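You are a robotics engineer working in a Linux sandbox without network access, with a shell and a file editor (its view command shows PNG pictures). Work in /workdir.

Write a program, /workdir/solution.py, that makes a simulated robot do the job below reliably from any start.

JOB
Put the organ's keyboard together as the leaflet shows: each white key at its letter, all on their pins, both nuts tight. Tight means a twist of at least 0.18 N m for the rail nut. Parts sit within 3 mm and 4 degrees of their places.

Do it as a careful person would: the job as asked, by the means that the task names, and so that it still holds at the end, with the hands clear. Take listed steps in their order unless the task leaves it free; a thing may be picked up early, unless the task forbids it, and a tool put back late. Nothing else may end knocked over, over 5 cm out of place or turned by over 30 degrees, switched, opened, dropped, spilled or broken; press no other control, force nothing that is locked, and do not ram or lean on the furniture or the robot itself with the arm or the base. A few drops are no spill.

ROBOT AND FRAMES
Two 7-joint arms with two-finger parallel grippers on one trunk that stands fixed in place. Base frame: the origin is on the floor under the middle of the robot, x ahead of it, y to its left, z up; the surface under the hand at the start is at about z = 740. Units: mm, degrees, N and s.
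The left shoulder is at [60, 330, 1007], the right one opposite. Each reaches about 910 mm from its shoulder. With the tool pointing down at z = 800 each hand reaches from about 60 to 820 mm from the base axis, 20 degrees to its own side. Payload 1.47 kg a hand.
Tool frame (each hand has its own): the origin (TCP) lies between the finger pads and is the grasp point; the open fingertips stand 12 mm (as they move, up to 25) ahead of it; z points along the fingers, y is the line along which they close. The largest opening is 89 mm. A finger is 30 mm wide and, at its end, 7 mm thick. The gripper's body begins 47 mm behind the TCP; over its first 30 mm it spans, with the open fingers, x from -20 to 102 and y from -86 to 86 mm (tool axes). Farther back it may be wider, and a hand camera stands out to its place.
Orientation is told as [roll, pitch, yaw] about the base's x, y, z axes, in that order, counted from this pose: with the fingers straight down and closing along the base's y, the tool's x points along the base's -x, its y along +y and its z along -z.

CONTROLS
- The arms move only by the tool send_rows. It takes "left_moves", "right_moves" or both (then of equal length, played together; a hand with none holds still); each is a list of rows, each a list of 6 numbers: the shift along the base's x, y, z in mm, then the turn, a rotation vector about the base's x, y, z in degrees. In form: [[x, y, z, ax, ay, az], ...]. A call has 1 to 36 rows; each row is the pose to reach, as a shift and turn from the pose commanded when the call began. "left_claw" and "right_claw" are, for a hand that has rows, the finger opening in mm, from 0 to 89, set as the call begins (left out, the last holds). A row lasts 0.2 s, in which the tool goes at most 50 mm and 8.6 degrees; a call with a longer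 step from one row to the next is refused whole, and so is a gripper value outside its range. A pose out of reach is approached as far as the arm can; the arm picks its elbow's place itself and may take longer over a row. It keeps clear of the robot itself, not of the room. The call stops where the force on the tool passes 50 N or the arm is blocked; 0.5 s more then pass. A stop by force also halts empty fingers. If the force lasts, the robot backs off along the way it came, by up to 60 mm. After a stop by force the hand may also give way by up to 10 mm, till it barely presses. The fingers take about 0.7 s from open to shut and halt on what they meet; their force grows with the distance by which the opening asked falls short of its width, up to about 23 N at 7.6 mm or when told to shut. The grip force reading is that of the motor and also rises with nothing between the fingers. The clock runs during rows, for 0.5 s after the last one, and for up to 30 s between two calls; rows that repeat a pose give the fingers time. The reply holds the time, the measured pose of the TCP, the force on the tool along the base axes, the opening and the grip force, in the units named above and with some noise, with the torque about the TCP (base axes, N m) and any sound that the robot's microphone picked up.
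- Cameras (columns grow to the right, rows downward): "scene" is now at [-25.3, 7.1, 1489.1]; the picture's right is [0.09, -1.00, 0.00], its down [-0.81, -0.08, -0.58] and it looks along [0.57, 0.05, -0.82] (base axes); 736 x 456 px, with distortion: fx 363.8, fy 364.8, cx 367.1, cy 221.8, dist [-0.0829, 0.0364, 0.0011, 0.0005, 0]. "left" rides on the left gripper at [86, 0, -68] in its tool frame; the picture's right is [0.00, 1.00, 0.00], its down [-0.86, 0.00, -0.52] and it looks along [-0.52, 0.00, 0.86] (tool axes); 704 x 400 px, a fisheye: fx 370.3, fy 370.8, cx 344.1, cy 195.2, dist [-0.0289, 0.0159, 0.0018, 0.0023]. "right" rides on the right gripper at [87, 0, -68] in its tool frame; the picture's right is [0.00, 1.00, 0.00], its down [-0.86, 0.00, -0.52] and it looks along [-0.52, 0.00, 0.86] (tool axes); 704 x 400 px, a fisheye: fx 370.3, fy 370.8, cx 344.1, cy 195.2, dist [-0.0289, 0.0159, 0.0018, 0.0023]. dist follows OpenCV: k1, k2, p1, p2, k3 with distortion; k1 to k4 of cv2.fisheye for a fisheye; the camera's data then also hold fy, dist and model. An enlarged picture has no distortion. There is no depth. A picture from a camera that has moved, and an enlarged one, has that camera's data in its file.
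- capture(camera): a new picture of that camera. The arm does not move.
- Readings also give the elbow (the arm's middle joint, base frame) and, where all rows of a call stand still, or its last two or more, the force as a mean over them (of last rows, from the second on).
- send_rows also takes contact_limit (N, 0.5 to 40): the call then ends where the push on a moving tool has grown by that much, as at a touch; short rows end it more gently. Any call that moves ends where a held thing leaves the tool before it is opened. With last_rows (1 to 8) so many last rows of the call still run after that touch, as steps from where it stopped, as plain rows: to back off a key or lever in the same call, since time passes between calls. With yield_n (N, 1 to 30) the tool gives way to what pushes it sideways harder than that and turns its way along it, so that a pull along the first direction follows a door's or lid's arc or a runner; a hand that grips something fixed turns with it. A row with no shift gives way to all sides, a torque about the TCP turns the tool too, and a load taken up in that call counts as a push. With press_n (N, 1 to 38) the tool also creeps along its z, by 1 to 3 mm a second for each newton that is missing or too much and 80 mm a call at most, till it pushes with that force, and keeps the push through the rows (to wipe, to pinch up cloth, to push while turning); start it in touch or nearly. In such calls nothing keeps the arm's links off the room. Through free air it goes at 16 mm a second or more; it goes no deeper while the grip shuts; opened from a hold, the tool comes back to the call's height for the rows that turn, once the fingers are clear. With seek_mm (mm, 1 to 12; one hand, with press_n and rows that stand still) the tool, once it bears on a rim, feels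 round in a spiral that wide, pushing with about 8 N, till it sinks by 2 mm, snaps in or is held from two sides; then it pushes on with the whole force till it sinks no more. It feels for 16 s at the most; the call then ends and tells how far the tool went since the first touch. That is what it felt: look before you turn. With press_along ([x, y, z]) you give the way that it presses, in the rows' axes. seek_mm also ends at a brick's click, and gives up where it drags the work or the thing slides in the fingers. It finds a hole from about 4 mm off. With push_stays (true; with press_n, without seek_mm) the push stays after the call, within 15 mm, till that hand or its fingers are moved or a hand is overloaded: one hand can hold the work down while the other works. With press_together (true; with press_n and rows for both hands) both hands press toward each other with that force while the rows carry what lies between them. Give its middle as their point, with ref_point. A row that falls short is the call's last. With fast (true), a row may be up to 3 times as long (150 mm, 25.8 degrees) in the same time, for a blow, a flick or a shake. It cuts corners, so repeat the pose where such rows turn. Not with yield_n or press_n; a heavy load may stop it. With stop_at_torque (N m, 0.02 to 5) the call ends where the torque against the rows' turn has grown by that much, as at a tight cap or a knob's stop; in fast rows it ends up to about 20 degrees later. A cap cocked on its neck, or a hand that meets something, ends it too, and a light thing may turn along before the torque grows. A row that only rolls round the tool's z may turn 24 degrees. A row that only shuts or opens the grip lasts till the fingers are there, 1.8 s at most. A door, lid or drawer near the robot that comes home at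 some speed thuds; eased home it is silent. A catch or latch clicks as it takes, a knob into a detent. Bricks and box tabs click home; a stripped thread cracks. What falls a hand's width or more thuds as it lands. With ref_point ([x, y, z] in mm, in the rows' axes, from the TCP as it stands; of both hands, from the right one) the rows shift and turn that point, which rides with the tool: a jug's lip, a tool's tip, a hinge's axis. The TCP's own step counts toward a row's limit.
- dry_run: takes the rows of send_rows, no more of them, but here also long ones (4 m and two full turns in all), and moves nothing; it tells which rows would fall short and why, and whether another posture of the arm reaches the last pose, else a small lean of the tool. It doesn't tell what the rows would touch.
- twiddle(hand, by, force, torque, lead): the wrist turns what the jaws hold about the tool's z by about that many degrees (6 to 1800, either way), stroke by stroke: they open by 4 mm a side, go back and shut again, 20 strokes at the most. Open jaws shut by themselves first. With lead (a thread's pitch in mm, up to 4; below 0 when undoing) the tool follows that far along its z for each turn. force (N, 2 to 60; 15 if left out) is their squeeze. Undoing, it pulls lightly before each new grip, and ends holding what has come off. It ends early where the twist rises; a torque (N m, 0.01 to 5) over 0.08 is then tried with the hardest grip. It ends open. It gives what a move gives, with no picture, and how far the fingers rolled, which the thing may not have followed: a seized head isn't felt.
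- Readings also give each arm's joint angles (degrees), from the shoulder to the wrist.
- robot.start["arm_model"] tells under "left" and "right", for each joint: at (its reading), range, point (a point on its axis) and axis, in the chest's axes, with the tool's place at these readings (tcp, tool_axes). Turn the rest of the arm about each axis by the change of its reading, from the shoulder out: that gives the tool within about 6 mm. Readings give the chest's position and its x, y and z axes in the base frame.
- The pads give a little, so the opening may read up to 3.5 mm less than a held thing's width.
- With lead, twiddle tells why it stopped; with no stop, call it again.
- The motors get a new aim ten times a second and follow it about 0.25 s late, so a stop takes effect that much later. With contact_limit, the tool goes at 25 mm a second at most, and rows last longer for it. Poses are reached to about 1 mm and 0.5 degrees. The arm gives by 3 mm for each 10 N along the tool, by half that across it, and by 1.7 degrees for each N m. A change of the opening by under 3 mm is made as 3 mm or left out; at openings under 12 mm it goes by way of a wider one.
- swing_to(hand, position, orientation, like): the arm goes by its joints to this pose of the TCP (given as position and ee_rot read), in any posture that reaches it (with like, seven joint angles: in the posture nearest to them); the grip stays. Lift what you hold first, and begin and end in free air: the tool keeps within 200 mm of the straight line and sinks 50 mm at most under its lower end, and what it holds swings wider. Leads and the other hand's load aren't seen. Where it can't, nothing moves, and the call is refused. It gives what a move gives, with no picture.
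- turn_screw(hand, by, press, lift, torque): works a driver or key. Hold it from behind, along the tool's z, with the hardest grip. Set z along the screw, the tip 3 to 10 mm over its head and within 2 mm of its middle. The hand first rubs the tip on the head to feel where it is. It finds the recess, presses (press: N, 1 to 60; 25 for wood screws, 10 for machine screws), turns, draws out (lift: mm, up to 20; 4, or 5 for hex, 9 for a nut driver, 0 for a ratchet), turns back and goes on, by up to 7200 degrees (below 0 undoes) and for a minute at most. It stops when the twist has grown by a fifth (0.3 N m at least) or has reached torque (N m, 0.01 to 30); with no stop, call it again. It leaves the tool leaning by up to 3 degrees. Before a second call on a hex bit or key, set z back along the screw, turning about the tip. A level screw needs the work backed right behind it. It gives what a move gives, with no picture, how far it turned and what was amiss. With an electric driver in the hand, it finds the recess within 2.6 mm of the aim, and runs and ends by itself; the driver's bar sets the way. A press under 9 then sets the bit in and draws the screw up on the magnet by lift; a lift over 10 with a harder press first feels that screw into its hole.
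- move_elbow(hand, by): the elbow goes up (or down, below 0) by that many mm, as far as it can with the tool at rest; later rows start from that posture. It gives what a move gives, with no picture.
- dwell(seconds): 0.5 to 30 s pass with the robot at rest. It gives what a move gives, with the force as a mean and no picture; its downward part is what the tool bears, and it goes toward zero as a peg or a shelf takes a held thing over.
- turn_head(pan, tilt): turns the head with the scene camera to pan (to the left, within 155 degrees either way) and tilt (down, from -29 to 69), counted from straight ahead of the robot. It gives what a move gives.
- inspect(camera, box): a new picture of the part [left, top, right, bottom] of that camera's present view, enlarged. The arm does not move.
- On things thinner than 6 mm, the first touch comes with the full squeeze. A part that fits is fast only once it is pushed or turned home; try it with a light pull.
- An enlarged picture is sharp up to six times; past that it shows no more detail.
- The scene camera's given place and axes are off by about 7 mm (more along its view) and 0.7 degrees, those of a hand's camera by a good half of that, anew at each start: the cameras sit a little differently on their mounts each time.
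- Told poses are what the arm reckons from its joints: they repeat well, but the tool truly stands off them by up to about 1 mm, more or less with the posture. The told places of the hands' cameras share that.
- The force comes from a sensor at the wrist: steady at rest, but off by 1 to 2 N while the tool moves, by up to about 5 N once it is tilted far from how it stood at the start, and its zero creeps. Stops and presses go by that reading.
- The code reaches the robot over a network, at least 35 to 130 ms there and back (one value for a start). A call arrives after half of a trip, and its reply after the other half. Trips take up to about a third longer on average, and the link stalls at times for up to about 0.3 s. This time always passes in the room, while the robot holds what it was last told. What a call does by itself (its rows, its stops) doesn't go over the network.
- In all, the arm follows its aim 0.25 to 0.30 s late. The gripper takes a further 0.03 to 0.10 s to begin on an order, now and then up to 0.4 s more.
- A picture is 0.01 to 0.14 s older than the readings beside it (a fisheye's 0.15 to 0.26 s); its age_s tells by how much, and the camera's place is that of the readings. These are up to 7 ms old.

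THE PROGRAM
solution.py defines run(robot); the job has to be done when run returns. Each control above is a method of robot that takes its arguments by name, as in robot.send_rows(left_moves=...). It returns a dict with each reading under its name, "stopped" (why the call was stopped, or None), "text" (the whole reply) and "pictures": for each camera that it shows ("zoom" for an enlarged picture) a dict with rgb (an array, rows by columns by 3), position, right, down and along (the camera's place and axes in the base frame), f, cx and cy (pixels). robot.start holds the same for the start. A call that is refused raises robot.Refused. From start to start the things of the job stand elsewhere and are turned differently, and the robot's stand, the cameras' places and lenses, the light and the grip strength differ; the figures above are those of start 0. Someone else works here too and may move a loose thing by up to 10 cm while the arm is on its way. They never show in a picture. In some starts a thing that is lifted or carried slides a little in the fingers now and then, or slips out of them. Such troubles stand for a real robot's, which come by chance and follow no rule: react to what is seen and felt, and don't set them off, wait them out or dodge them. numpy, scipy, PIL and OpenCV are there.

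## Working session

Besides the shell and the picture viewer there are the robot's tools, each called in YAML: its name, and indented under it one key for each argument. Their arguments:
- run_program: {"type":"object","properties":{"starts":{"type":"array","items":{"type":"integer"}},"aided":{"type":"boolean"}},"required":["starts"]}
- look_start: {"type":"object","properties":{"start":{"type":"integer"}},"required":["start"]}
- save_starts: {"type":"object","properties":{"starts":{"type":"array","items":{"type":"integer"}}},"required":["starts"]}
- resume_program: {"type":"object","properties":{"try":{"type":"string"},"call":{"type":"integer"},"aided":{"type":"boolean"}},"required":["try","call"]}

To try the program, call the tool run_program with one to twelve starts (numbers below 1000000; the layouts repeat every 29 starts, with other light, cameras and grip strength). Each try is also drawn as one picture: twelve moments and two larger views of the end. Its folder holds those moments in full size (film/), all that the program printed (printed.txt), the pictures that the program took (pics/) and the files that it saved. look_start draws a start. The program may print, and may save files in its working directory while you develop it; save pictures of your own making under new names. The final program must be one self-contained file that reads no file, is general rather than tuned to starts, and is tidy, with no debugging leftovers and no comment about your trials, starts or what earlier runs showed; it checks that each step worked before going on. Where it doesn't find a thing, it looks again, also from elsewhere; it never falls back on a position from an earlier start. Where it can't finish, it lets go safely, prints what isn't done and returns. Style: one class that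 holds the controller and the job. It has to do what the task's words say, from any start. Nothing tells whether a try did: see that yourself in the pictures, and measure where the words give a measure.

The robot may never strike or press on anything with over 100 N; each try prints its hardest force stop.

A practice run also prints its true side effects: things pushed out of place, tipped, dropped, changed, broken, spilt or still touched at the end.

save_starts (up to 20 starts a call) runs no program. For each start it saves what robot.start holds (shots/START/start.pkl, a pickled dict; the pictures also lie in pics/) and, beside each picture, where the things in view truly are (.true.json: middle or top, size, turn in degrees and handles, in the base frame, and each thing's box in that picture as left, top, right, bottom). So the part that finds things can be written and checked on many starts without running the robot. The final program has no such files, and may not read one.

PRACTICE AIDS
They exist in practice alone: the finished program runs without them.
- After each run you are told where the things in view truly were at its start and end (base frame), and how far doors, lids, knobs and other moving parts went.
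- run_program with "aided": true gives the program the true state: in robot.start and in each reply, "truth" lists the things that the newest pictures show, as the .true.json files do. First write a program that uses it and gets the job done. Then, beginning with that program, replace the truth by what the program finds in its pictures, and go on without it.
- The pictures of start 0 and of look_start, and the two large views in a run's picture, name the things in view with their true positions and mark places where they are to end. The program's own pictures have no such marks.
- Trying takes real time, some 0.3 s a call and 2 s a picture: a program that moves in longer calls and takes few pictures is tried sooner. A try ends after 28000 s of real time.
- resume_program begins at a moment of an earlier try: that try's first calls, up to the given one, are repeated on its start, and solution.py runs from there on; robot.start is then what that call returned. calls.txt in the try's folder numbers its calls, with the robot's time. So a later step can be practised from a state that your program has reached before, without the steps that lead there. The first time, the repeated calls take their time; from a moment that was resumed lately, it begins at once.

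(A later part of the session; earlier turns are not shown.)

```bash
cd /workdir; cat src/e_plan.py; head -c 22000 src/f_job.py
```

```text
# ---------------------------------------------------------------- grips and seats

LOOK_OPENING = 50
LOOK_HEIGHT = 70
NUT_OPENING = 34


def make_grip(kind, hold, pitch, yaw):
    """The tool's pose in a part's frame: fingers across it at hold, leaning by pitch along it."""
    lean = np.sin(np.radians(pitch))
    depth = min(8 + 10 * abs(lean), kind.top - 2.5)
    anchor = 14 * lean
    height = kind.top - depth + (15 - abs(anchor)) * abs(lean)
    return (flat(hold, 0, height, yaw) @ frame(turn=(0, pitch, 0)) @ DOWN
            @ frame((anchor, 0, -tips_ahead(kind.width))))


@functools.lru_cache(maxsize=None)
def grips_for(name):
    """All grips on a kind of part, the steadiest first."""
    kind = KINDS[name]
    yaws = range(0, 360, 30) if name == 'nut' else (0, 180)
    grips = [Record(pose=make_grip(kind, hold, pitch, yaw), hold=hold, pitch=pitch,
                    cost=abs(pitch) + 0.2 * abs(hold - kind.holds[0]))
             for hold in kind.holds for yaw in yaws
             for pitch in (0, 8, -8, 16, -16, 25, -25, 35, -35, 45, -45)]
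    return sorted(grips, key=lambda grip: grip.cost)


def seats_in_order():
    """The leaflet's steps: what goes where on the bed, and from how high above it is let down."""
    def seat(label, name, pose, entry, turns=1, bias=0.0):
        return Record(label=label, name=name, entry=entry, bias=bias,
                      poses=[pose @ flat(yaw=360 * k / turns) for k in range(turns)])

    seats = [seat(f'key {name}', name, flat(0, pin, FELT), PIN_TOP + 5 - FELT, bias=0 if name == 'C' else -0.4)
             for name, (pin, _) in WHITE_KEYS.items()]
    seats += [seat(f'black key {number}', 'black', flat(0, pin, FELT), PIN_TOP + 7 - FELT)
              for number, pin in enumerate(BLACK_PINS, 1)]
    seats += [seat('front strip', 'strip', flat(-168.95, 0, 12, 90), 33, 2),
              seat('hold-down rail', 'rail', flat(STUD_X, 0, POST_TOP, 90), STUD_TOP + 5 - POST_TOP, 2)]
    return seats + [seat(f'{side} nut', 'nut', flat(STUD_X, y, THREAD_TOP), STUD_TOP + 5 - THREAD_TOP, 12)
                    for side, y in (('left', STUD_Y), ('right', -STUD_Y))]


def misplaced(name, pose, place):
    """How far a part's worst end is from where it would be at a place."""
    shape = KINDS[name].shape
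    ends = [(0, 0, 0), (0, 0, 16)] if name == 'nut' else shape.middle + np.outer((0.5, -0.5), (shape.size[0], 0, 0))
    return carry(pose, ends) - carry(place, ends)


def gap(shape, pose, room):
    """The free distance between a shape and the table, the walls and the room's points with their margins."""
    corners = carry(pose, shape.corners)
    free = min(corners[:, 2].min() - TABLE, room.walls[1][0] - corners[:, 0].max(),
               corners[:, 1].min() - room.walls[0][1], room.walls[1][1] - corners[:, 1].max(), 30)
    near = room.points[((room.points[:, :3] > corners.min(0) - 40) & (room.points[:, :3] < corners.max(0) + 40)).all(1)]
    if len(near):
        outside = np.maximum(abs(carry(inverse(pose), near[:, :3])[:, None] - shape.centres) - shape.halves, 0)
        free = min(free, (np.sqrt(np.square(outside).sum(2).min(1)) - near[:, 3]).min())
    return free


# ---------------------------------------------------------------- the controller and the job

class KeyboardAssembler:
    TIGHT = 0.3

    def __init__(self, robot):
        self.robot = robot
        self.reading = robot.start
        self.lenses = robot.start['pictures']
        self.aim = {hand: self.tool(hand) for hand in SHOULDERS}
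        self.opening = {hand: 89 for hand in SHOULDERS}
        self.mount = {camera: np.eye(4) for camera in ('scene', *SHOULDERS)}
        self.table = self.bed = self.leaflet = self.held = None
        self.clutter = np.zeros((0, 3))
        self.loose, self.fitted = [], []
        self.open_seats = seats_in_order()

    # ---- moving

    def tool(self, hand):
        turn = Rotation.from_euler('xyz', self.reading[f'{hand}_ee_rot'], degrees=True)
        return frame(self.reading[f'{hand}_position'], turn.as_rotvec(degrees=True)) @ DOWN

    def joints(self, hand):
        return self.reading[f'{hand}_joint angles']

    def width(self, hand):
        return self.reading[f'{hand}_gripper_width']

    def send(self, hand, poses, opening=None, **options):
        """Plays poses as rows; returns why the robot stopped, or None."""
        if opening is not None:
            self.opening[hand] = opening
            options[f'{hand}_claw'] = float(opening)
        for first in range(0, len(poses), 36):
            batch = poses[first:first + 36]
            rows = [step_between(self.aim[hand], pose).tolist() for pose in batch]
            self.reading = self.robot.send_rows(**{f'{hand}_moves': rows}, **options)
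            options.pop(f'{hand}_claw', None)
            distance, angle = apart(self.tool(hand), batch[-1])
            astray = self.reading['stopped'] or distance > 3 or angle > 1.5
            self.aim[hand] = self.tool(hand) if astray else batch[-1]
            if self.reading['stopped']:
                break
        return self.reading['stopped']

    def move(self, hand, poses, opening=None):
        """A move through free air, which has to arrive."""
        stopped = self.send(hand, poses + poses[-1:], opening)
        self.check_held()
        distance, angle = apart(self.tool(hand), poses[-1])
        if stopped or distance > 5 or angle > 3:
            raise Trouble(f'the {hand} hand did not arrive: {stopped or "it fell short"}')

    def straight(self, hand, target, opening=None, stride=40):
        self.move(hand, glide(hand, self.aim[hand], target, stride), opening)

    def lower(self, hand, target, limit):
        """Goes down to a pose until something pushes back; returns the height left over."""
        self.send(hand, glide(hand, self.aim[hand], target, 2.5) + [target], contact_limit=limit)
        return self.tool(hand)[2, 3] - target[2, 3]

    def set_fingers(self, hand, opening):
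        self.send(hand, [self.aim[hand]], opening)
        return self.width(hand)

    def travel(self, hand, target, opening=None):
        """Goes to a pose by a way that keeps the hand and its load clear of everything known."""
        for other in SHOULDERS:
            if other != hand:
                self.park(other)
        self.raise_elbow(hand)
        if abs(self.joints(hand)[2]) > 60:
            self.park(hand)
        start, room = self.aim[hand], self.room()
        fingers = gripper(round(max(opening or 0, self.width(hand))))

        def clearance(tool):
            free = gap(fingers, tool, room)
            if self.held:
                free = min(free, gap(KINDS[self.held.name].shape, tool @ inverse(self.held.grip), room))
            return min(free, MOST_STRETCH + 1 - stretch_of(hand, tool))

        wanted, best = min(8, clearance(start), clearance(target)) - 0.5, None
        for level, pull in itertools.product((0, 105, 130, 170, 240, 320), (0, 70, 160, 260)):
            ends = [raised(pose, max(0, TABLE + level - pose[2, 3])) for pose in (start, target)]
            pulled = [shifted(pose, (-np.clip(pose[0, 3] - 330, 0, pull), 0, 0)) for pose in ends]
            stops = [start, ends[0], *pulled, ends[1], target]
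            legs = [(a, b) for a, b in zip(stops, stops[1:]) if max(apart(a, b)) > 0.01]
            if any(abs(twist_of(hand, b)) > 168 for _, b in legs):
                continue
            free = wanted
            for pose in itertools.chain.from_iterable(glide(hand, a, b, 14) for a, b in legs):
                free = min(free, clearance(pose))
                if best and free <= best[0]:
                    break
            if best is None or free > best[0]:
                best = free, legs
            if free >= wanted:
                break
        if best is None or best[0] < min(wanted, 0.5):
            raise Trouble(f'the {hand} hand has no free way')
        poses = [pose for a, b in best[1] for pose in glide(hand, a, b, 30 if self.held else 45) + [b]]
        self.move(hand, poses or [target], opening)

    def raise_elbow(self, hand):
        """An elbow that has drifted sideways would wind up the shoulder on the next long move."""
        if abs(self.joints(hand)[2]) > 18:
            self.reading = self.robot.move_elbow(hand=hand, by=150)

    def park(self, hand):
        """Takes a hand up and out of the head camera's view, and sets its arm in the plainest posture."""
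        rest = tool_pose(hand, SHOULDERS[hand] + (200, 0, 230), DOWN[:3, 2], 0)
        if apart(self.aim[hand], rest)[0] < 10:
            return
        if self.aim[hand][2, 3] < TABLE + 200:
            self.send(hand, glide(hand, self.aim[hand], raised(self.aim[hand], max(0, TABLE + 115 - self.aim[hand][2, 3]))))
            back = shifted(self.aim[hand], (-np.clip(self.aim[hand][0, 3] - 450, 0, 150), 0, 60))
            self.send(hand, glide(hand, self.aim[hand], back))
            self.raise_elbow(hand)
        twist = twist_of(hand, self.aim[hand])
        twist += 360 * round((self.joints(hand)[6] * (-1 if hand == 'left' else 1) - twist) / 360)
        self.send(hand, glide(hand, self.aim[hand], rest, 45, twist), None if self.held else 30)
        if abs(self.joints(hand)[2]) > 10 or apart(self.tool(hand), rest)[0] > 5:
            turn = Rotation.from_matrix((rest @ DOWN)[:3, :3]).as_euler('xyz', degrees=True)
            self.reading = self.robot.swing_to(hand=hand, position=rest[:3, 3].tolist(), orientation=turn.tolist(),
                                               like=[0, -40, 0, 105, 0, 115, 0])
            self.aim[hand] = self.tool(hand)

    def settle(self, hand, place):
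        """Brings the held part to a place as exactly as the joints' friction lets it."""
        target = place @ self.held.grip
        aim = target
        for _ in range(5):
            self.straight(hand, aim)
            error = misplaced(self.held.name, self.tool(hand) @ inverse(self.held.grip), place)
            if abs(error[:, :2]).max() < 0.45 and abs(error[:, 2]).max() < 1.2:
                return
            step = 0.7 * step_between(self.tool(hand), target)
            aim = frame(aim[:3, 3] + step[:3], step[3:]) @ frame(-aim[:3, 3]) @ aim

    # ---- what is known of the room

    def room(self, without=None):
        """Points on everything in the way, each with the margin to keep from it."""
        clouds = [(carry(self.leaflet, LEAFLET.cloud), 4), (self.clutter, 8), (carry(self.bed, BED.cloud), 0.5)]
        clouds += [(carry(part.pose, KINDS[part.name].shape.cloud), 0.5)
                   for part in self.fitted + self.loose if part is not without]
        return Record(points=np.concatenate([np.c_[cloud, np.full(len(cloud), margin)] for cloud, margin in clouds]),
                      walls=(self.table[0] - 20, self.table[1] + 20))

    def blockers(self, without=None):
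        """All that can hide something in a picture."""
        things = [(gripper(round(self.width(hand))), self.tool(hand)) for hand in SHOULDERS]
        things += [(shape, pose) for shape, pose in ((BED, self.bed), (LEAFLET, self.leaflet)) if shape is not without]
        return things + solids_of(part for part in self.fitted + self.loose if part is not without)

    # ---- looking

    def picture(self, camera, box):
        view = make_view(self.robot.inspect(camera=camera, box=[float(side) for side in box])['pictures']['zoom'])
        view.pose = (view.pose if camera == 'scene' else self.tool(camera) @ HAND_CAMERA) @ self.mount[camera]
        return view

    def overview(self, pan, tilt):
        """The table from the head camera, stitched from enlarged pictures."""
        for hand in SHOULDERS:
            self.park(hand)
        self.reading = self.robot.turn_head(pan=pan, tilt=tilt)
        boxes = [(0, 0, 736, 456)] + [(x, y, x + 246, y + 152) for y in (75, 210) for x in (10, 245, 480)]
        return stitch([self.picture('scene', box) for box in boxes], 1100)

    def close_up(self, hand, points):
        """A hand camera's picture that holds as much of the points as it can."""
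        lens = self.lenses[hand]
        local = carry(inverse(self.tool(hand) @ HAND_CAMERA), points)
        slopes = (local[:, :2] / np.maximum(local[:, 2:], 10)).clip(-1.2, 1.2)
        middle = ((slopes.min(0) + slopes.max(0)) / 2).clip(-0.5, 0.5)
        half = np.clip(np.ptp(slopes, axis=0).max() * 0.55, 0.4, 0.95)
        rays = middle + [(-half, 0), (half, 0), (0, 0)]
        radius = np.linalg.norm(rays, axis=1, keepdims=True) + 1e-9
        pixels = lens['f'] * np.arctan(radius) * rays / radius + (lens['cx'], lens['cy'])
        row = np.clip((pixels[:, 1].min() + pixels[:, 1].max()) / 2, 8, 392)
        return self.picture(hand, (max(pixels[0, 0], 0), row - 8, min(pixels[1, 0], 704), row + 8))

    def get_bearings(self):
        """Finds table, organ and leaflet, calibrates the three cameras on the organ, and finds the parts."""
        for pan, tilt in ((0, 53), (12, 47), (-12, 47)):
            view = self.overview(pan, tilt)
            try:
                seen = self.bed = find_bed(view)
                self.table, self.leaflet = find_table(view), find_leaflet(view, seen)
                break
            except Trouble as trouble:
                print(f'{trouble}; looking again')
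        else:
            raise Trouble('organ and leaflet were not found')
        self.bed = flat(*seen[:2, 3], TABLE, yaw_of(seen))
        beds = [self.calibrate(hand) for hand in SHOULDERS]
        self.bed = flat(*np.mean(beds, axis=0))
        self.mount['scene'] = inverse(view.pose) @ self.bed @ inverse(seen) @ view.pose
        view.pose = view.pose @ self.mount['scene']
        self.table, self.leaflet = find_table(view), find_leaflet(view, self.bed)
        self.park('right')
        self.take_stock(view)

    def calibrate(self, hand):
        """Finds how a hand's camera sits from views all round the organ; returns the organ's x, y, z and yaw."""
        sightings, guess = [], self.bed
        for twist, height in ((-135, 150), (-45, 150), (45, 150), (135, 150), (90, 190), (0, 190), (-90, 190)):
            if len(sightings) >= 4:
                break
            tool = tool_pose(hand, carry(self.bed, (-85, 0, height)), DOWN[:3, 2], twist) @ frame((30, 0, 0))
            while stretch_of(hand, tool) > 625 or gap(gripper(89), tool, self.room()) < 20:
                tool = tool_pose(hand, tool[:3, 3] + 10 * unit(SHOULDERS[hand] - tool[:3, 3]), DOWN[:3, 2], twist)
            self.travel(hand, tool, 89)
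            view, blockers = self.close_up(hand, carry(guess, BED.corners)), self.blockers(BED)
            pose = search(view, BED, guess, blockers, (around(28, 2), around(28, 2), around(12, 4), STILL, STILL, around(1.5, 1.5)))
            found = fit(view, BED, pose, blockers, (10, 10, 10, 2, 2, 2), (10, 8, 6, 4, 3, 2, 2))
            if found.support > 0.45:
                sightings.append((view.pose, inverse(view.pose) @ found.pose))
        if len(sightings) < 3:
            raise Trouble(f'the {hand} camera does not make out the organ')

        def misfit(x):
            errors = [step_between(camera @ frame(x[:3], x[3:6]) @ seen, flat(*x[6:])) / (0.6, 0.6, 0.6, 0.15, 0.15, 0.15)
                      for camera, seen in sightings]
            return np.concatenate([*errors, x[:6] / (8, 8, 8, 1, 1, 1), [(x[8] - TABLE) / 0.3]])

        x = optimize.least_squares(misfit, np.r_[np.zeros(6), self.bed[:3, 3], yaw_of(self.bed)], loss='soft_l1').x
        self.mount[hand] = frame(x[:3], x[3:6])
        return x[6:]

    def take_stock(self, view):
        self.loose = []
        wanted = [seat.name for seat in self.open_seats]
        self.loose, self.clutter = find_parts(view, wanted, self.blockers(), self.table)

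    def search_for(self, name):
        """Looks over the table afresh, from several head poses if need be, until a part of this kind shows."""
        for pan, tilt in ((0, 53), (20, 50), (-20, 50)):
            self.take_stock(self.overview(pan, tilt))
            if any(part.name == name for part in self.loose):
                return
        raise Trouble(f'no {name} part is in sight')

    def sight(self, hand, part):
        """Measures a loose part with the hand camera above it, and makes sure of its kind."""
        view = self.close_up(hand, carry(part.pose, KINDS[part.name].shape.corners * 1.1))
        names = [seat.name for seat in self.open_seats if seat.name in WHITE_KEYS]
        reach = (9, 9, 15 if part.name == 'nut' else 3)
        found = match(view, names if part.name in names else [part.name], middle_of(part.name, part.pose),
                      self.blockers(part), reach)[0]
        if found.support < 0.5:
            self.loose = [other for other in self.loose if other is not part]
            raise Trouble(f'the {part.name} part is no longer where it was seen')
        for other in self.loose:
            if other.name == found.name != part.name:
                other.name = part.name
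                break
        part.name, part.pose = found.name, found.pose

    def bed_in(self, view, blockers):
        """The organ's pose as this very picture shows it, so that the arm's and the camera's errors cancel."""
        pose = search(view, BED, self.bed, blockers, (around(3, 0.6), around(3, 0.6), around(2, 1), STILL, STILL, STILL))
        return fit(view, BED, pose, blockers, (1.5, 1.5, 1.5, 0.2, 0.2, 0.2), (5, 4, 3, 2, 2), self.bed).pose

    def measure_held(self, hand, view):
        """Finds how the part lies in the fingers; it may have slid along them or tipped between them."""
        shape, tool = KINDS[self.held.name].shape, self.tool(hand)
        blockers, expected = self.blockers()[:2], tool @ inverse(self.held.grip)
        fits = []
        for reach, rise, tip in ((2, 2, 2), (8, 5, 8), (24, 9, 21)):
            offsets = (around(reach, 1 + reach / 40), around(0.6, 0.6), around(rise, 1 + rise / 20),
                       STILL, around(tip, 1 + tip / 40), STILL)
            pose = search(view, shape, expected, blockers, offsets)
            fits.append(fit(view, shape, pose, blockers, (2, 0.7, 1, 0.5, 1.5, 0.5), (5, 4, 3, 2, 2)))
            fits[-1].support -= reach / 300
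            if fits[-1].support > 0.65:
                break
        found = max(fits, key=lambda each: each.support)
        if found.support < 0.45:
            raise Trouble(f'the {self.held.name} part does not lie in the fingers as it should')
        self.held.grip = inverse(found.pose) @ tool

    def check_held(self):
        if self.held and self.width(self.held.hand) < KINDS[self.held.name].width - 4.5:
            name, self.held = self.held.name, None
            raise Trouble(f'the {name} part slipped out of the fingers')

    # ---- planning

    def approach(self, hand, part, grip, room, skew=0):
        """The tool pose and the opening to take a part with a grip, or None if that cannot be done."""
        kind, pivot = KINDS[part.name], flat(grip.hold)
        tool = part.pose @ pivot @ flat(yaw=skew) @ inverse(pivot) @ grip.pose
        if not (reaches(hand, tool) and reaches(hand, raised(tool, LOOK_HEIGHT))):
            return None
        if gap(gripper(LOOK_OPENING), raised(tool, LOOK_HEIGHT), room) < 4:
            return None
        for spare in (9, 5) if skew == 0 else (25, 35, 45, 55):
            opening = round(kind.width + spare)
            if gap(gripper(opening), tool, room) > 1:
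                return Record(hand=hand, part=part, grip=grip, tool=tool, opening=opening, skew=skew,
                              cost=grip.cost + 8 * (spare == 5) + abs(skew) + self.strain(hand, tool))
        return None

    @staticmethod
    def strain(hand, tool):
        return max(0, abs(twist_of(hand, tool)) - 135) / 3 + max(0, stretch_of(hand, tool) - 610) / 3

    def release_height(self, hand, name, grip, place, entry, room, spare):
        """How far above its place a part must be let go for the fingers to stay clear, or None."""
        tool, fingers = place @ grip, gripper(round(KINDS[name].width + 4.5))
        if reaches(hand, tool, spare) and reaches(hand, raised(tool, entry + 20), spare):
            for height in span(0, 18 if name == 'strip' else 13, 1):
                if gap(fingers, raised(tool, height), room) > 0.6:
                    return height
        return None

    def deliveries(self, seat):
        """For each hand and steady grip, the cheapest way to put a part on a seat with it."""
        room, ways = self.room(), []
        for hand, grip in itertools.product(SHOULDERS, grips_for(seat.name)):
            if abs(grip.pitch) > 25 or grip.cost > 38:
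                continue
            options = []
            for pose in seat.poses:
                height = self.release_height(hand, seat.name, grip.pose, self.bed @ pose, seat.entry, room, 10)
                if height is not None:
                    cost = height + self.strain(hand, self.bed @ pose @ grip.pose)
                    options.append(Record(hand=hand, grip=grip, pose=pose, cost=cost))
            ways += sorted(options, key=lambda way: way.cost)[:1]
        return sorted(ways, key=lambda way: way.cost + way.grip.cost)

    def direct_plan(self, part, ways, room):
        """The cheapest way to take a part such that it can go straight to its seat, or None."""
        best = None
        for way in ways:
            if best and way.cost + way.grip.cost >= best.cost:
                break
            plan = self.approach(way.hand, part, way.grip, room)
            if plan:
                plan.cost, plan.seat_pose = plan.cost + way.cost, way.pose
                best = plan if best is None or plan.cost < best.cost else best
        return best

    def free_places(self, name, near, room):
        """Poses on the bare table in front of the robot, the nearest first."""
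        shape = KINDS[name].shape
        spots = sorted(itertools.product(span(340, 620, 40), around(360, 40)),
                       key=lambda spot: np.hypot(*(spot - near[:2, 3])))
        for (x, y), yaw in itertools.product(spots, STILL if name == 'nut' else range(0, 360, 30)):
            place = flat(x, y, TABLE, yaw) @ frame(-shape.middle * (1, 1, 0))
            footprint = carry(place, shape.cloud)[:, :2]
            near_by = room.points[np.hypot(*(room.points[:, :2] - (x, y)).T) < shape.size[0] / 2 + 40]
            local = carry(inverse(place), near_by[:, :3])
            if footprint[:, 0].min() > self.table[0][0] + 40 and not (
                    abs(local - shape.middle)[:, :2] < shape.size[:2] / 2 + 25).all(1).any():
                yield from (place @ flat(yaw=turn) for turn in (range(0, 360, 30) if name == 'nut' else STILL))

    def resting_place(self, hand, name, grip, ways, room):
        """A free place to put a part down with this grip, from which it can go straight to its seat."""
        for place in self.free_places(name, flat(470, SHOULDERS[hand][1] / 3), room):
            tool = place @ grip
            if (reaches(hand, raised(tool, LOOK_HEIGHT)) and reaches(hand, tool) and self.strain(hand, tool) == 0
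                    and gap(gripper(round(KINDS[name].width + 12)), raised(tool, 5), room) > 4):
                plan = self.direct_plan(Record(name=name, pose=place), ways, room)
                if plan and plan.cost < ways[0].cost + ways[0].grip.cost + 12:
                    return place
        return None

    def fetch_plan(self, part, room):
        """The cheapest way to take a part at all; a skew grip turns it on the table as the fingers close."""
        shape, others, best = KINDS[part.name].shape, self.room(without=part), None
        for grip, skew, hand in itertools.product(grips_for(part.name), (0, 15, -15, 30, -30, 45, -45), SHOULDERS):
            if best and grip.cost + abs(skew) >= best.cost or skew and part.name == 'nut':
                continue
            plan, pivot = self.approach(hand, part, grip, room, skew), flat(grip.hold)
            if plan and (best is None or plan.cost < best.cost) and all(
                    gap(shape, raised(part.pose @ pivot @ flat(yaw=turn) @ inverse(pivot), 3), others) > 2
                    for turn in np.linspace(0, skew, abs(skew) // 5 + 1)[1:]):
                best, best.seat_pose = plan, None
        return best

    def plan(self, parts, ways):
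        room = self.room()
        plans = [plan for part in parts if (plan := self.direct_plan(part, ways, room))]
        plans = plans or [plan for part in parts if (plan := self.fetch_plan(part, room))]
        if not plans:
            raise Trouble(f'no hand can get at the {parts[0].name} part')
        return min(plans, key=lambda plan: plan.cost)

    # ---- handling one part

    def pick_up(self, seat, ways):
        """Finds a part for a seat, takes it and lifts it clear; returns the plan it followed."""
        if not any(part.name == seat.name for part in self.loose):
            self.search_for(seat.name)
        plan = self.plan([part for part in self.loose if part.name == seat.name], ways)
        part, looked = plan.part, None
        while looked != plan.hand:
            looked = plan.hand
            se
```

```bash
cd /workdir; tail -c +21500 src/f_job.py
```

```text
lambda plan: plan.cost)

    # ---- handling one part

    def pick_up(self, seat, ways):
        """Finds a part for a seat, takes it and lifts it clear; returns the plan it followed."""
        if not any(part.name == seat.name for part in self.loose):
            self.search_for(seat.name)
        plan = self.plan([part for part in self.loose if part.name == seat.name], ways)
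        part, looked = plan.part, None
        while looked != plan.hand:
            looked = plan.hand
            self.travel(looked, raised(plan.tool, LOOK_HEIGHT), LOOK_OPENING)
            self.sight(looked, part)
            if part.name != seat.name:
                raise Trouble(f'the key taken for {seat.name} is {part.name}')
            same_hand = self.direct_plan(part, [way for way in ways if way.hand == looked], self.room())
            plan = same_hand or self.plan([part], ways)
        hand, kind = plan.hand, KINDS[part.name]
        self.travel(hand, raised(plan.tool, 40), plan.opening)
        self.loose = [other for other in self.loose if other is not part]
        if self.lower(hand, plan.tool, 5) > 2.5:
            raise Trouble(f'a finger landed on something by the {part.name} part')
        width = self.set_fingers(hand, 0)
        if not -3.5 < width - kind.width < 2.5:
            self.set_fingers(hand, plan.opening)
            raise Trouble(f'the fingers closed to {width} mm, not on the {part.name} part')
        self.held = Record(name=part.name, hand=hand, grip=plan.grip.pose)
        self.straight(hand, raised(self.aim[hand], 42), stride=10)
        self.measure_held(hand, self.close_up(hand, self.held_corners()))
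        return plan

    def held_corners(self):
        return carry(self.tool(self.held.hand) @ inverse(self.held.grip), KINDS[self.held.name].shape.corners)

    def let_go(self, hand, rise):
        """Opens the fingers a little and draws them up; returns the part as it was left."""
        part = Record(name=self.held.name, pose=self.tool(hand) @ inverse(self.held.grip))
        self.held = None
        self.set_fingers(hand, self.width(hand) + 4.5)
        self.straight(hand, raised(self.aim[hand], rise), stride=12)
        return part

    def put_down(self, ways):
        """Lays the held part on a free spot of the table."""
        hand, name = self.held.hand, self.held.name
        place = self.resting_place(hand, name, self.held.grip, ways, self.room())
        if place is None:
            raise Trouble(f'there is no room to put the {name} part down')
        self.travel(hand, raised(place, 42) @ self.held.grip)
        self.lower(hand, raised(place, -2) @ self.held.grip, 2.5)
        part = self.let_go(hand, 45)
        part.pose = flat(*part.pose[:2, 3], TABLE, yaw_of(part.pose))
        self.loose.append(part)

    def put_on(self, seat, pose):
        """Lines the held part up with its seat by eye, lets it down and lets go."""
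        hand, name = self.held.hand, self.held.name
        hover = self.bed @ raised(pose, seat.entry + 14)
        for _ in range(3):
            self.travel(hand, hover @ self.held.grip)
            view = self.close_up(hand, np.r_[self.held_corners(), carry(self.bed, BED.corners)])
            self.measure_held(hand, view)
            in_hand = self.tool(hand) @ inverse(self.held.grip)
            height = self.release_height(hand, name, self.held.grip, self.bed @ pose, seat.entry, self.room(), 0)
            if height is None:
                raise Trouble(f'the {name} part has slid too far in the fingers')
            if abs(misplaced(name, in_hand, hover)).max() < 4:
                break
        else:
            raise Trouble(f'the {name} part keeps sliding in the fingers')
        bed = self.bed_in(view, self.blockers(BED) + [(KINDS[name].shape, in_hand)])
        self.settle(hand, bed @ shifted(pose, (0, seat.bias, seat.entry)))
        left_over = self.lower(hand, raised(self.aim[hand], height - seat.entry), 3)
        if left_over + height > seat.entry - 14 + 4 * (name == 'nut'):
            self.straight(hand, raised(self.aim[hand], 14), stride=8)
            raise Trouble(f'the {seat.label} did not slide down')
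        self.let_go(hand, 50)

    def find_on_seat(self, hand, name, pose):
        """Looks at a part that was let go over a seat; returns where it lies in the bed's frame, or None."""
        self.set_fingers(hand, LOOK_OPENING)
        shape = KINDS[name].shape
        view = self.close_up(hand, np.r_[carry(self.bed @ pose, shape.corners), carry(self.bed, BED.corners)])
        bed = self.bed_in(view, self.blockers(BED) + [(shape, self.bed @ pose)])
        blockers = [(solid, bed @ inverse(self.bed) @ place) for solid, place in self.blockers()]
        start = search(view, shape, bed @ pose, blockers, (around(1, 0.5), around(1, 0.5), STILL, STILL, STILL, STILL))
        fits = [fit(view, shape, start, blockers, (1, 1, 1, 1, 0.7, 0.5), (4, 3, 2, 2))]
        start = search(view, shape, bed @ pose, blockers,
                       (around(3, 1), around(3, 1), span(0, 24, 1.5), STILL, around(10, 1.25), around(1.5, 1.5)))
        fits.append(fit(view, shape, start, blockers, (2, 2, 2, 4, 2, 2), (4, 3, 2, 2)))
        found = fits[1] if fits[1].support > fits[0].support + 0.05 else fits[0]
        return inverse(bed) @ found.pose if found.support > 0.4 else None

    def fill(self, seat):
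        """One attempt to get a part onto a seat; True if it sits there."""
        ways = self.deliveries(seat)
        if not ways:
            raise Trouble(f'no hand can reach the seat of the {seat.label}')
        plan = self.pick_up(seat, ways)
        if plan.seat_pose is None:
            self.put_down(ways)
            return False
        self.put_on(seat, plan.seat_pose)
        found = self.find_on_seat(plan.hand, seat.name, plan.seat_pose)
        if found is None:
            raise Trouble(f'the {seat.label} is not on its seat')
        if np.linalg.norm(misplaced(seat.name, found, plan.seat_pose), axis=1).max() > 2.5:
            self.loose.append(Record(name=seat.name, pose=self.bed @ found))
            raise Trouble(f'the {seat.label} does not sit right')
        part = Record(name=seat.name, pose=self.bed @ plan.seat_pose)
        self.fitted.append(part)
        if seat.name == 'nut':
            self.tighten(part)
        return True

    # ---- the nuts

    def stroke_plan(self, nut):
        """The hand, grip and sweep for turning a nut in strokes; the tool leans if the stud is far off."""
        room, best = self.room(without=nut), None
        for sweep, grip, hand in itertools.product((120, 90, 60), grips_for('nut'), SHOULDERS):
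            cost = grip.cost + (120 - sweep) / 3
            if best and cost >= best.cost or abs(grip.pitch) > 25:
                continue
            tools = [raised(nut.pose, rise) @ flat(yaw=-turn) @ grip.pose for turn in span(0, sweep, 15) for rise in (0, -7)]
            twists = [twist_of(hand, tool) for tool in tools]
            cost += max(self.strain(hand, tool) for tool in tools) + abs(np.mean(twists)) / 50
            if (np.ptp(twists) < 180 and (best is None or cost < best.cost) and reaches(hand, raised(tools[0], 40))
                    and all(reaches(hand, tool) and gap(gripper(NUT_OPENING), tool, room) > 0.5 for tool in tools)):
                best = Record(hand=hand, grip=grip.pose, sweep=sweep, cost=cost)
        if best is None:
            raise Trouble('no hand can turn the nut')
        return best

    def load_on(self, hand, point):
        """The force on the tool, and the torque about the upright through a point."""
        force = np.array(self.reading[f'{hand}_force'])
        lever = (self.tool(hand)[:3, 3] - point) / 1000
        return np.r_[force, self.reading[f'{hand}_moment'][2] + np.cross(lever, force)[2]]

    def tighten(self, nut):
        """Runs a nut down in strokes until it resists with the twist wanted."""
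        plan = self.stroke_plan(nut)
        hand = plan.hand
        self.travel(hand, raised(nut.pose @ plan.grip, 40), NUT_OPENING)
        view = self.close_up(hand, carry(self.bed, BED.corners))
        place = self.bed_in(view, self.blockers(BED)) @ inverse(self.bed) @ nut.pose
        lowest = place[2, 3] - (nut.pose[2, 3] - TABLE - RAIL_TOP)
        if self.lower(hand, place @ plan.grip, 5) > 2.5:
            raise Trouble('a finger landed on something by the nut')
        for _ in range(10 * 360 // plan.sweep):
            idle = self.load_on(hand, place[:3, 3])
            if abs(self.set_fingers(hand, 0) - KINDS['nut'].width) > 3.5:
                raise Trouble('the fingers did not close on the nut')
            shut = self.load_on(hand, place[:3, 3]) - idle
            sink = min(plan.sweep / 360, max(0, place[2, 3] - lowest))
            turn = [raised(place, -sink * u) @ flat(yaw=-plan.sweep * u) @ plan.grip for u in span(0, 1, 6 / plan.sweep)]
            stopped = self.send(hand, turn[1:], stop_at_torque=self.TIGHT)
            load = self.load_on(hand, place[:3, 3]) - idle
            print('stroke', place[2, 3] - TABLE, self.width(hand), shut, load, stopped, yaw_of(self.tool(hand) @ inverse(place @ plan.grip)))
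            self.set_fingers(hand, NUT_OPENING)
            if load[3] > self.TIGHT * 0.8:
                break
            place = raised(place, -sink)
            turned = np.clip(-yaw_of(self.tool(hand) @ inverse(place @ plan.grip)), 1, plan.sweep)
            self.move(hand, [place @ flat(yaw=-angle) @ plan.grip for angle in span(0, turned, 8)[-2::-1]])
        else:
            raise Trouble('the nut does not get tight')
        self.straight(hand, raised(self.aim[hand], 45))
        nut.pose = place

    # ---- the job

    def recover(self):
        """After a mishap: backs off, lays down what is held, and takes stock afresh."""
        if self.held:
            hand = self.held.hand
            self.straight(hand, raised(self.aim[hand], max(0, TABLE + 105 - self.aim[hand][2, 3])), stride=12)
            self.put_down(self.deliveries(self.open_seats[0]))
        self.take_stock(self.overview(0, 53))

    def complete(self, seat):
        mishap = False
        for _ in range(6):
            try:
                if mishap:
                    self.recover()
                mishap = False
                if self.fill(seat):
                    return
            except (Trouble, self.robot.Refused) as trouble:
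                print(f'{seat.label}: {trouble}')
                mishap = True
        raise Trouble(f'the {seat.label} could not be fitted')

    def run(self):
        try:
            self.get_bearings()
            while self.open_seats:
                self.complete(self.open_seats[0])
                self.open_seats.pop(0)
        except (Trouble, self.robot.Refused) as trouble:
            print(f'Giving up: {trouble}. Not done: {", ".join(seat.label for seat in self.open_seats)}.')
        for hand in SHOULDERS:
            self.park(hand)


def run(robot):
    KeyboardAssembler(robot).run()
```

```bash
cd /workdir; cat dev/build.py dev/tail.py dev/replay.py dev/viz.py dev/brief.py; ls dev runs shots; cat dev/x_skip.py
```

```text
"build.py final | dev [RUN CALL] [extra.py]"
import sys,glob,base64,zlib
src=''.join(open(f).read() for f in sorted(glob.glob('/workdir/src/*.py')))
if sys.argv[1]=='dev':
    a=[x for x in sys.argv[2:] if not x.endswith('.py')]
    src+=open('/workdir/dev/tail.py').read()
    if a: src+=f"RESUME={base64.b64encode(zlib.compress(open(f'/workdir/runs/{a[0]}/state_{int(a[1]):04d}.pkl','rb').read()))!r}\nRESUME_CALL={int(a[1])}\n"
    else: src+='RESUME=None\n'
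    for x in sys.argv[2:]:
        if x.endswith('.py'): src+=open(x).read()
open('/workdir/solution.py','w').write(src); compile(src,'solution.py','exec')


# ======== development harness ========
import pickle, time, base64, zlib, traceback
np.set_printoptions(precision=2, suppress=True, linewidth=200)
DEV = Record(calls=0, n=0, t0=time.time(), job=None, fits=[], views={})
_fit = fit
def fit(view, shape, pose, blockers, *a, **k):
    r = _fit(view, shape, pose, blockers, *a, **k)
    if getattr(view, 'tag', None): DEV.fits.append((view, shape, r, blockers))
    return r
def _name(shape):
    return 'bed' if shape is BED else next((n for n, k in KINDS.items() if k.shape is shape), '?')
def _flush():
    if not DEV.fits: return
    view = DEV.fits[0][0]; best = {}
    for v, s, r, b in DEV.fits:
        k = s is BED
        if k not in best or r.support > best[k][1].support: best[k] = (s, r, b)
    print('   fit', view.tag, ' '.join(f'{_name(s)}:{r.support:.2f}' + (f'/{r.seen}' if any(r is x[1] for x in best.values()) else '') for v, s, r, b in DEV.fits))
    im = np.ascontiguousarray((255 * (view.rgb / 255) ** .75).astype(np.uint8)[..., ::-1])
    for k, (s, r, b) in best.items():
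        for u in project(view, carry(r.pose, visible_edges(view, s, r.pose, b)[0])): cv2.circle(im, (int(u[0] + .5), int(u[1] + .5)), 1, (255, 255, 0) if k else (0, 255, 0), -1)
    cv2.imwrite(f'fit_{view.tag}.jpg', im, [cv2.IMWRITE_JPEG_QUALITY, 88]); DEV.fits = []
class Spy:
    def __init__(s, robot): s.r = robot; s.start = robot.start; s.Refused = robot.Refused
    def __getattr__(s, name):
        def call(**k):
            _flush(); DEV.calls += 1
            r = getattr(s.r, name)(**k)
            if r.get('stopped') and 'as much as was asked' not in r['stopped']: print('   STOP', DEV.calls, r['t'], r['stopped'][:90], r['left_position'], r['right_position'])
            if name in ('move_elbow', 'swing_to'): print('   ', name, DEV.calls, _j(DEV.job, k['hand']), '->', np.round(r[k['hand'] + '_joint angles']).astype(int).tolist(), np.round(np.subtract(r[k['hand'] + '_position'], DEV.job.reading[k['hand'] + '_position']), 1))
            if r.get('sound'): print('   SOUND', DEV.calls, r['sound'])
            for line in r.get('text', '').split('\n'):
                if any(w in line for w in ('thud', 'crack', 'click', 'hear')): print('   HEARD', DEV.calls, line[:120])
            return r
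        return call
def _state(job): return {k: v for k, v in job.__dict__.items() if k != 'robot'}
def _wrap(name, show):
    old = getattr(KeyboardAssembler, name)
    def new(self, *a, **k):
        t = time.time(); r = old(self, *a, **k); _flush()
        text = show(self, r, *a, **k)
        if text is not None: print(f'[{DEV.calls} t={self.reading["t"]:.0f} real={time.time() - DEV.t0:.0f}] {name}: {text}')
        return r
    setattr(KeyboardAssembler, name, new)
def _tag(self, view, hand, points):
    view.tag = f'{DEV.calls:04d}'
    pickle.dump(dict(state=_light(self), hand=hand, f=view.f, centre=view.centre, pose=view.pose), open(f'view_{view.tag}.pkl', 'wb'))
def _light(self):
    s = _state(self); s['reading'] = {k: v for k, v in s['reading'].items() if k not in ('pictures', 'truth', 'arm_model')}
    s['lenses'] = {c: {k: v for k, v in p.items() if k != 'rgb'} for c, p in s['lenses'].items()}
    return s
def _j(self, h): return np.round(self.reading[h + '_joint angles']).astype(int).tolist()
_wrap('close_up', _tag)
_wrap('calibrate', lambda s, r, h: f'{h} bed {r} mount {s.mount[h][:3, 3]} {turn_of(s.mount[h])}')
_wrap('take_stock', lambda s, r, v: ' '.join(f'{p.name}{middle_of(p.name, p.pose)[:2, 3].round().astype(int).tolist()}{p.support:.2f}' for p in s.loose) + f' clutter {len(s.clutter)}')
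_wrap('pick_up', lambda s, p, *a: f'{p.part.name} {p.hand} hold {p.grip.hold} pitch {p.grip.pitch} skew {p.skew} twist {twist_of(p.hand, p.tool):.0f} direct {p.seat_pose is not None} width {s.reading[p.hand + "_gripper_width"]} slid {step_between(inverse(p.grip.pose), inverse(s.held.grip))} {_j(s, p.hand)}')
_wrap('settle', lambda s, r, h, place: f'{misplaced(s.held.name, s.tool(h) @ inverse(s.held.grip), place).ravel()} {_j(s, h)}')
_wrap('lower', lambda s, r, h, t, l: f'left {r:.1f} F {s.reading[h + "_force"]} stop {bool(s.reading["stopped"])}' if s.held or s.reading['stopped'] else None)
_wrap('bed_in', lambda s, r, *a: f'{step_between(s.bed, r)}')
_wrap('find_on_seat', lambda s, r, h, n, p: f'{n} {None if r is None else misplaced(n, r, p).ravel()}')
_old_stock = KeyboardAssembler.take_stock
def _stock(self, view):
    cv2.imwrite(f'survey_{DEV.calls:04d}.png', view.rgb.astype(np.uint8)[..., ::-1])
    pickle.dump(dict(state=_light(self), f=view.f, centre=view.centre, pose=view.pose), open(f'survey_{DEV.calls:04d}.pkl', 'wb'))
    return _old_stock(self, view)
KeyboardAssembler.take_stock = _stock
_old_fill = KeyboardAssembler.fill
def _fill(self, seat):
    pickle.dump(_light(self), open(f'state_{DEV.calls:04d}.pkl', 'wb')); print(f'--- {seat.label} (call {DEV.calls})')
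    return _old_fill(self, seat)
KeyboardAssembler.fill = _fill
def run(robot):
    import builtins; log = open('log.txt', 'w', buffering=1); global print
    print = lambda *a: builtins.print(*a, file=log)
    spy = Spy(robot)
    if RESUME is None: job = KeyboardAssembler(spy)
    else:
        job = KeyboardAssembler.__new__(KeyboardAssembler); job.__dict__.update(pickle.loads(zlib.decompress(base64.b64decode(RESUME)))); job.robot = spy
        DEV.calls = RESUME_CALL; job.get_bearings = lambda: None
    DEV.job = job
    try: (EXTRA or type(job).run)(job)
    except Exception: print(traceback.format_exc(limit=-4)); builtins.print(traceback.format_exc(limit=-1))
    finally: _flush()
EXTRA = None
from viz import *
from PIL import Image
import json
def load(run,call):
    d=pickle.load(open(f'/workdir/runs/{run}/view_{call:04d}.pkl','rb'))
    job=S.KeyboardAssembler.__new__(S.KeyboardAssembler); job.__dict__.update(d['state'])
    best=None
    for f in sorted(glob.glob(f'/workdir/runs/{run}/pics/*.json')):
        j=json.load(open(f))
        if abs(j['f']-d['f'])<1e-3*d['f']:
            v=S.from_axes(j['position'],j['right'],j['down'],j['along'])@job.mount[d['hand']]
            e=abs(v-d['pose']).max()
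            if best is None or e<best[0]: best=(e,f)
    rgb=np.asarray(Image.open(best[1][:-5]+'.png').convert('RGB'),np.float32)
    return job,d['hand'],S.Record(rgb=rgb,f=d['f'],centre=d['centre'],pose=d['pose'])
def state(run,call):
    job=S.KeyboardAssembler.__new__(S.KeyboardAssembler); job.__dict__.update(pickle.load(open(f'/workdir/runs/{run}/state_{call:04d}.pkl','rb'))); return job
import sys,pickle,glob,time; sys.path[:0]=['/workdir','/workdir/dev']
import numpy as np, cv2
from mont import mont
np.set_printoptions(precision=2,suppress=True,linewidth=200)
def source(*parts):
    import types
    m=types.ModuleType('S'); exec(compile(''.join(open(f).read() for f in sorted(glob.glob('/workdir/src/*.py'))),'/workdir/tmp/all.py','exec'),m.__dict__)
    open('/workdir/tmp/all.py','w').write(''.join(open(f).read() for f in sorted(glob.glob('/workdir/src/*.py'))))
    return m
S=source()
def bgr(view,gamma=.75): return np.ascontiguousarray((255*(np.clip(view.rgb,0,255)/255)**gamma).astype(np.uint8)[...,::-1])
def draw(im,view,shape,pose,blockers=(),col=(0,255,0),k=1,r=1):
    P,_=S.visible_edges(view,shape,pose,list(blockers))
    for u in S.project(view,S.carry(pose,P)): cv2.circle(im,tuple(np.rint((u+.5)*k-.5).astype(int).tolist()),r,col,-1) if r else im.__setitem__((int(u[1]*k+.5),int(u[0]*k+.5)),col)
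def survey(run):
    import cam
    d=pickle.load(open(f'/workdir/runs/{run}/survey.pkl','rb')); w=d['wide']
    f=w['f']*.93; U,V=np.meshgrid(np.arange(736),np.arange(454))
    uv=cam.proj_c(w,np.stack([(U-367.5)/f,(V-226.5)/f,np.ones_like(U)],-1)).astype(np.float32)
    whole=dict(w,rgb=cv2.remap(w['rgb'],uv[...,0],uv[...,1],cv2.INTER_CUBIC),f=f,cx=367.5,cy=226.5)
    return S.stitch([S.make_view(p) for p in [whole]+d['tiles']],1100),d['truth']
RUNS=['012_start1','012_start16']+[f'013_start{s}' for s in (2,8,9,13,17,18)]
import sys,re
for run in sys.argv[1:]:
    print('=====',run); last=None; seat=None; shown=None; prev=None
    for l in open(f'/workdir/runs/{run}/log.txt'):
        l=l.rstrip()
        if l.startswith('---'): seat=l; continue
        if 'pick_up:' in l: last=re.sub(r' real=\d+| width.*?(?= slid)|\[[-\d, ]+\]$| +(?= )','',l); continue
        if l.startswith('[') or l.startswith('   fit') or 'move_elbow' in l or 'swing_to' in l or l.startswith('stroke') or 'torque grew' in l: continue
        if l==prev: continue
        prev=l
        if last!=shown: print('  ',last); shown=last
        print(l[:170])
dev:
ba1.py
ba2.py
base.py
brief.py
build.py
cam.py
collect.py
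e1.py
e2.py
e3.py
e4.py
e5.py
e6.py
e7.py
f1.py
f2.py
f3.py
fitdim.py
g1.py
lay.py
leaf.py
lg.py
mont.py
o1.py
o2.py
replay.py
t1.py
t2.py
t3.py
t4.py
t_find.py
tail.py
viz.py
x1.py
x_exp.py
x_skip.py

runs:
002_start1
003_start0
004_start0
005_start0
006_start0
007_start1
008_start0
009_start0
010_start0
011_start0
012_start1
012_start16
013_start13
013_start17
013_start18
013_start2
013_start8
013_start9
014_start0
015_start0
016_start0
017_start0
018_start0
019_start0
019_start3
020_start1
020_start16
020_start17
020_start2
020_start4
020_start5
021_start3
021_start7

shots:
0
1
10
11
12
13
14
15
16
17
18
19
2
3
4
5
6
7
8
9
def _search_for(self, name): raise KeyError(name)
KeyboardAssembler.search_for = _search_for
def EXTRA(job):
    job.get_bearings()
    while job.open_seats:
        try: job.complete(job.open_seats[0])
        except (KeyError, Trouble) as e: print('SKIPPING', e)
        job.open_seats.pop(0)
    for hand in SHOULDERS: job.park(hand)
```

```bash
cd /workdir; ls runs/020_start2 | grep -v -e fit_ -e view_ -e state_; ls runs/020_start4 | grep survey; ls runs/020_start5 | grep survey; python3 dev/brief.py 020_start2 020_start4 | head -90
```

```text
calls.txt
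film
film.png
log.txt
pics
printed.txt
solution.py
survey_0040.pkl
survey_0040.png
survey_0213.pkl
survey_0213.png
survey_0244.pkl
survey_0244.png
survey_0313.pkl
survey_0313.png
survey_0344.pkl
survey_0344.png
survey_0363.pkl
survey_0363.png
survey_0384.pkl
survey_0384.png
survey_0435.pkl
survey_0435.png
survey_0465.pkl
survey_0465.png
survey_0473.pkl
survey_0473.png
survey_0481.pkl
survey_0481.png
survey_0489.pkl
survey_0489.png
survey_0497.pkl
survey_0497.png
survey_0544.pkl
survey_0544.png
survey_0040.pkl
survey_0040.png
survey_0152.pkl
survey_0152.png
survey_0303.pkl
survey_0303.png
survey_0334.pkl
survey_0334.png
survey_0364.pkl
survey_0364.png
survey_0392.pkl
survey_0392.png
survey_0409.pkl
survey_0409.png
survey_0465.pkl
survey_0465.png
survey_0497.pkl
survey_0497.png
survey_0526.pkl
survey_0526.png
survey_0568.pkl
survey_0568.png
survey_0615.pkl
survey_0615.png
survey_0768.pkl
survey_0768.png
survey_0799.pkl
survey_0799.png
survey_0826.pkl
survey_0826.png
survey_0854.pkl
survey_0854.png
survey_0040.pkl
survey_0040.png
survey_0156.pkl
survey_0156.png
survey_0169.pkl
survey_0169.png
survey_0251.pkl
survey_0251.png
survey_0282.pkl
survey_0282.png
survey_0318.pkl
survey_0318.png
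survey_0351.pkl
survey_0351.png
survey_0385.pkl
survey_0385.png
survey_0422.pkl
survey_0422.png
survey_0456.pkl
survey_0456.png
survey_0492.pkl
survey_0492.png
survey_0525.pkl
survey_0525.png
survey_0544.pkl
survey_0544.png
survey_0593.pkl
survey_0593.png
survey_0618.pkl
survey_0618.png
survey_0643.pkl
survey_0643.png
survey_0672.pkl
survey_0672.png
survey_0836.pkl
survey_0836.png
===== 020_start2
   [186 t=376] pick_up: wide C right hold -92 pitch 0 skew 0 twist -142 direct True slid [-0.29 -0.56 -0.62 0.02 0.11 -0.33] 
black key 1: the black part is no longer where it was seen
   [221 t=433] pick_up: black left hold -60 pitch 0 skew 0 twist 37 direct True slid [ 0.17 0.64 -0.74 -0.63 0.65 0.35] 
black key 1: the black key 1 did not slide down
   [294 t=556] pick_up: black right hold -88 pitch 8 skew 0 twist 15 direct True slid [-0.22 -0.06 1.04 -0.16 -0.69 -0.15] 
black key 3: the black key 3 does not sit right
   [320 t=600] pick_up: black left hold -60 pitch -25 skew 0 twist 9 direct True slid [ 0.83 0.19 -0.47 -0.19 0.33 0.11] 
black key 3: the black key 3 did not slide down
black key 3: the black part slipped out of the fingers
   STOP 352 658.4 stopped in row 1 (left hand): the held thing left the tool; the commanded pose is now the  [454.3, 110.5, 828.3] [259.7, -330.0, 1237.0]
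   [370 t=686] pick_up: black right hold -46 pitch 8 skew 0 twist -55 direct False slid [ 0.12 0.23 -0.99 -0.15 -0.07 -0.16] 
   STOP 371 689.5 stopped in row 8 (right hand): the held thing left the tool; the commanded pose is now the [260.2, 329.8, 1236.8] [644.3, -120.7, 827.8]
black key 3: the black part slipped out of the fingers
   [407 t=754] pick_up: black left hold -60 pitch 0 skew 0 twist -139 direct True slid [-0.27 0.22 -0.58 0.24 0.49 0.09] 
black key 3: the black key 3 did not slide down
SKIPPING the black key 3 could not be fitted
SKIPPING 'black'
   STOP 422 794.7 stopped in row 6 (left hand): the held thing left the tool; the commanded pose is now the  [396.1, 126.4, 819.9] [260.0, -329.8, 1237.1]
front strip: the strip part slipped out of the fingers
SKIPPING 'strip'
   [442 t=835] pick_up: rail left hold 0 pitch 8 skew 0 twist 106 direct True slid [-0.23 0.01 -1.09 -0.08 -0.17 0.28] 
hold-down rail: the hold-down rail does not sit right
hold-down rail: no hand can get at the rail part
SKIPPING the hold-down rail could not be fitted
   [520 t=958] pick_up: nut left hold 0 pitch 0 skew 0 twist 132 direct True slid [-0.43 0.04 1.5 0.02 0.08 0.01] 
left nut: the left nut did not slide down
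   STOP 532 979.1 stopped in row 1 (left hand): the force on the tool passed its limit at 50 N (the readings [459.7, 120.4, 786.8] [260.3, -330.1, 1236.9]
SKIPPING 'nut'
===== 020_start4
   [128 t=261] pick_up: G left hold -80 pitch 8 skew 0 twist -65 direct True slid [ 0.42 0.03 -0.43 -0.01 -0.06 0.04] 
key G: the key G did not slide down
   [282 t=526] pick_up: black right hold -60 pitch 0 skew 0 twist -24 direct True slid [ 0.24 0.95 -0.33 -0.61 0.65 0.23] 
black key 3: the black key 3 does not sit right
   [310 t=571] pick_up: black left hold -72 pitch 8 skew 0 twist 7 direct True slid [-0.44 0.09 1.21 0.14 -0.44 0.15] 
black key 3: the black key 3 did not slide down
   [371 t=678] pick_up: black right hold -60 pitch 0 skew 0 twist 28 direct True slid [-0.23 0.73 0.58 -0.09 -0.3 0.21] 
   STOP 398 724.0 stopped in row 5 (right hand): the held thing left the tool; the commanded pose is now the [259.9, 329.8, 1237.4] [450.2, -121.6, 822.6]
black key 3: the black part slipped out of the fingers
   [416 t=750] pick_up: black right hold -60 pitch 0 skew 0 twist 28 direct True slid [ 0.24 0.53 -0.83 0.09 0.43 0.08] 
black key 3: the black key 3 did not slide down
SKIPPING the black key 3 could not be fitted
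   [443 t=804] pick_up: black right hold -60 pitch 0 skew 0 twist -123 direct True slid [ 0.33 0.87 -0.45 -0.32 0.21 0.22] 
black key 4: the black key 4 did not slide down
   [472 t=851] pick_up: black right hold -60 pitch 0 skew 0 twist 29 direct True slid [-0.76 0.58 -0.38 0.03 0.14 0.11] 
black key 4: the right hand did not arrive: it fell short
   [504 t=900] pick_up: black right hold -60 pitch 0 skew 0 twist 32 direct True slid [-0.14 0.59 0.16 0.07 -0.08 0.14] 
black key 4: the black key 4 did not slide down
   [533 t=945] pick_up: black right hold -60 pitch 0 skew 0 twist 29 direct True slid [-0.12 0.79 -0.38 -0.3 0.12 0.17] 
SKIPPING the black key 4 could not be fitted
SKIPPING 'black'
   [548 t=987] pick_up: strip left hold 0 pitch 0 skew 0 twist 61 direct True slid [-0.45 0.18 0.7 -0.38 -0.66 0.08] 
front strip: the front strip does not sit right
SKIPPING 'strip'
   [575 t=1038] pick_up: rail left hold 0 pitch 25 skew 15 twist 68 direct False slid [-1.76 0.03 -1.46 0.26 -1.86 -0.52] 
   HEARD 583 heard: thud, thud
   [589 t=1070] pick_up: rail right hold 50 pitch 0 skew 0 twist 17 direct True slid [ 0.24 0.05 -0.76 0.03 -0. 0.36] 
hold-down rail: the hold-down rail does not sit right
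SKIPPING 'rail'
   [622 t=1115] pick_up: nut right hold 0 pitch 16 skew 0 twist 3 direct True slid [-1.03 0.41 1.57 -0.06 -0.32 0.1 ] 
left nut: the nut does not get tight
   [775 t=1400] pick_up: nut right hold 0 pitch 25 skew 0 twist 6 direct True slid [-1.61 0.33 2.06 0.11 -0.32 0.13] 
left nut: the left nut did not slide down
   [806 t=1457] pick_up: nut left hold 0 pitch 8 skew 0 twist 134 direct True slid [-1.29 0.12 0.7 0.03 -0.67 0.06] 
   STOP 815 1477.0 stopped in row 22 (left hand): the held thing left the tool; the commanded pose is now the [462.4, 121.4, 817.1] [260.1, -329.9, 1236.8]
left nut: the nut part slipped out of the fingers
   [834 t=1504] pick_up: nut left hold 0 pitch 8 skew 0 twist 55 direct True slid [-0.59 0.11 2.04 0.11 -0.35 0.01] 
left nut: the left nut does not sit right
SKIPPING 'nut'
```

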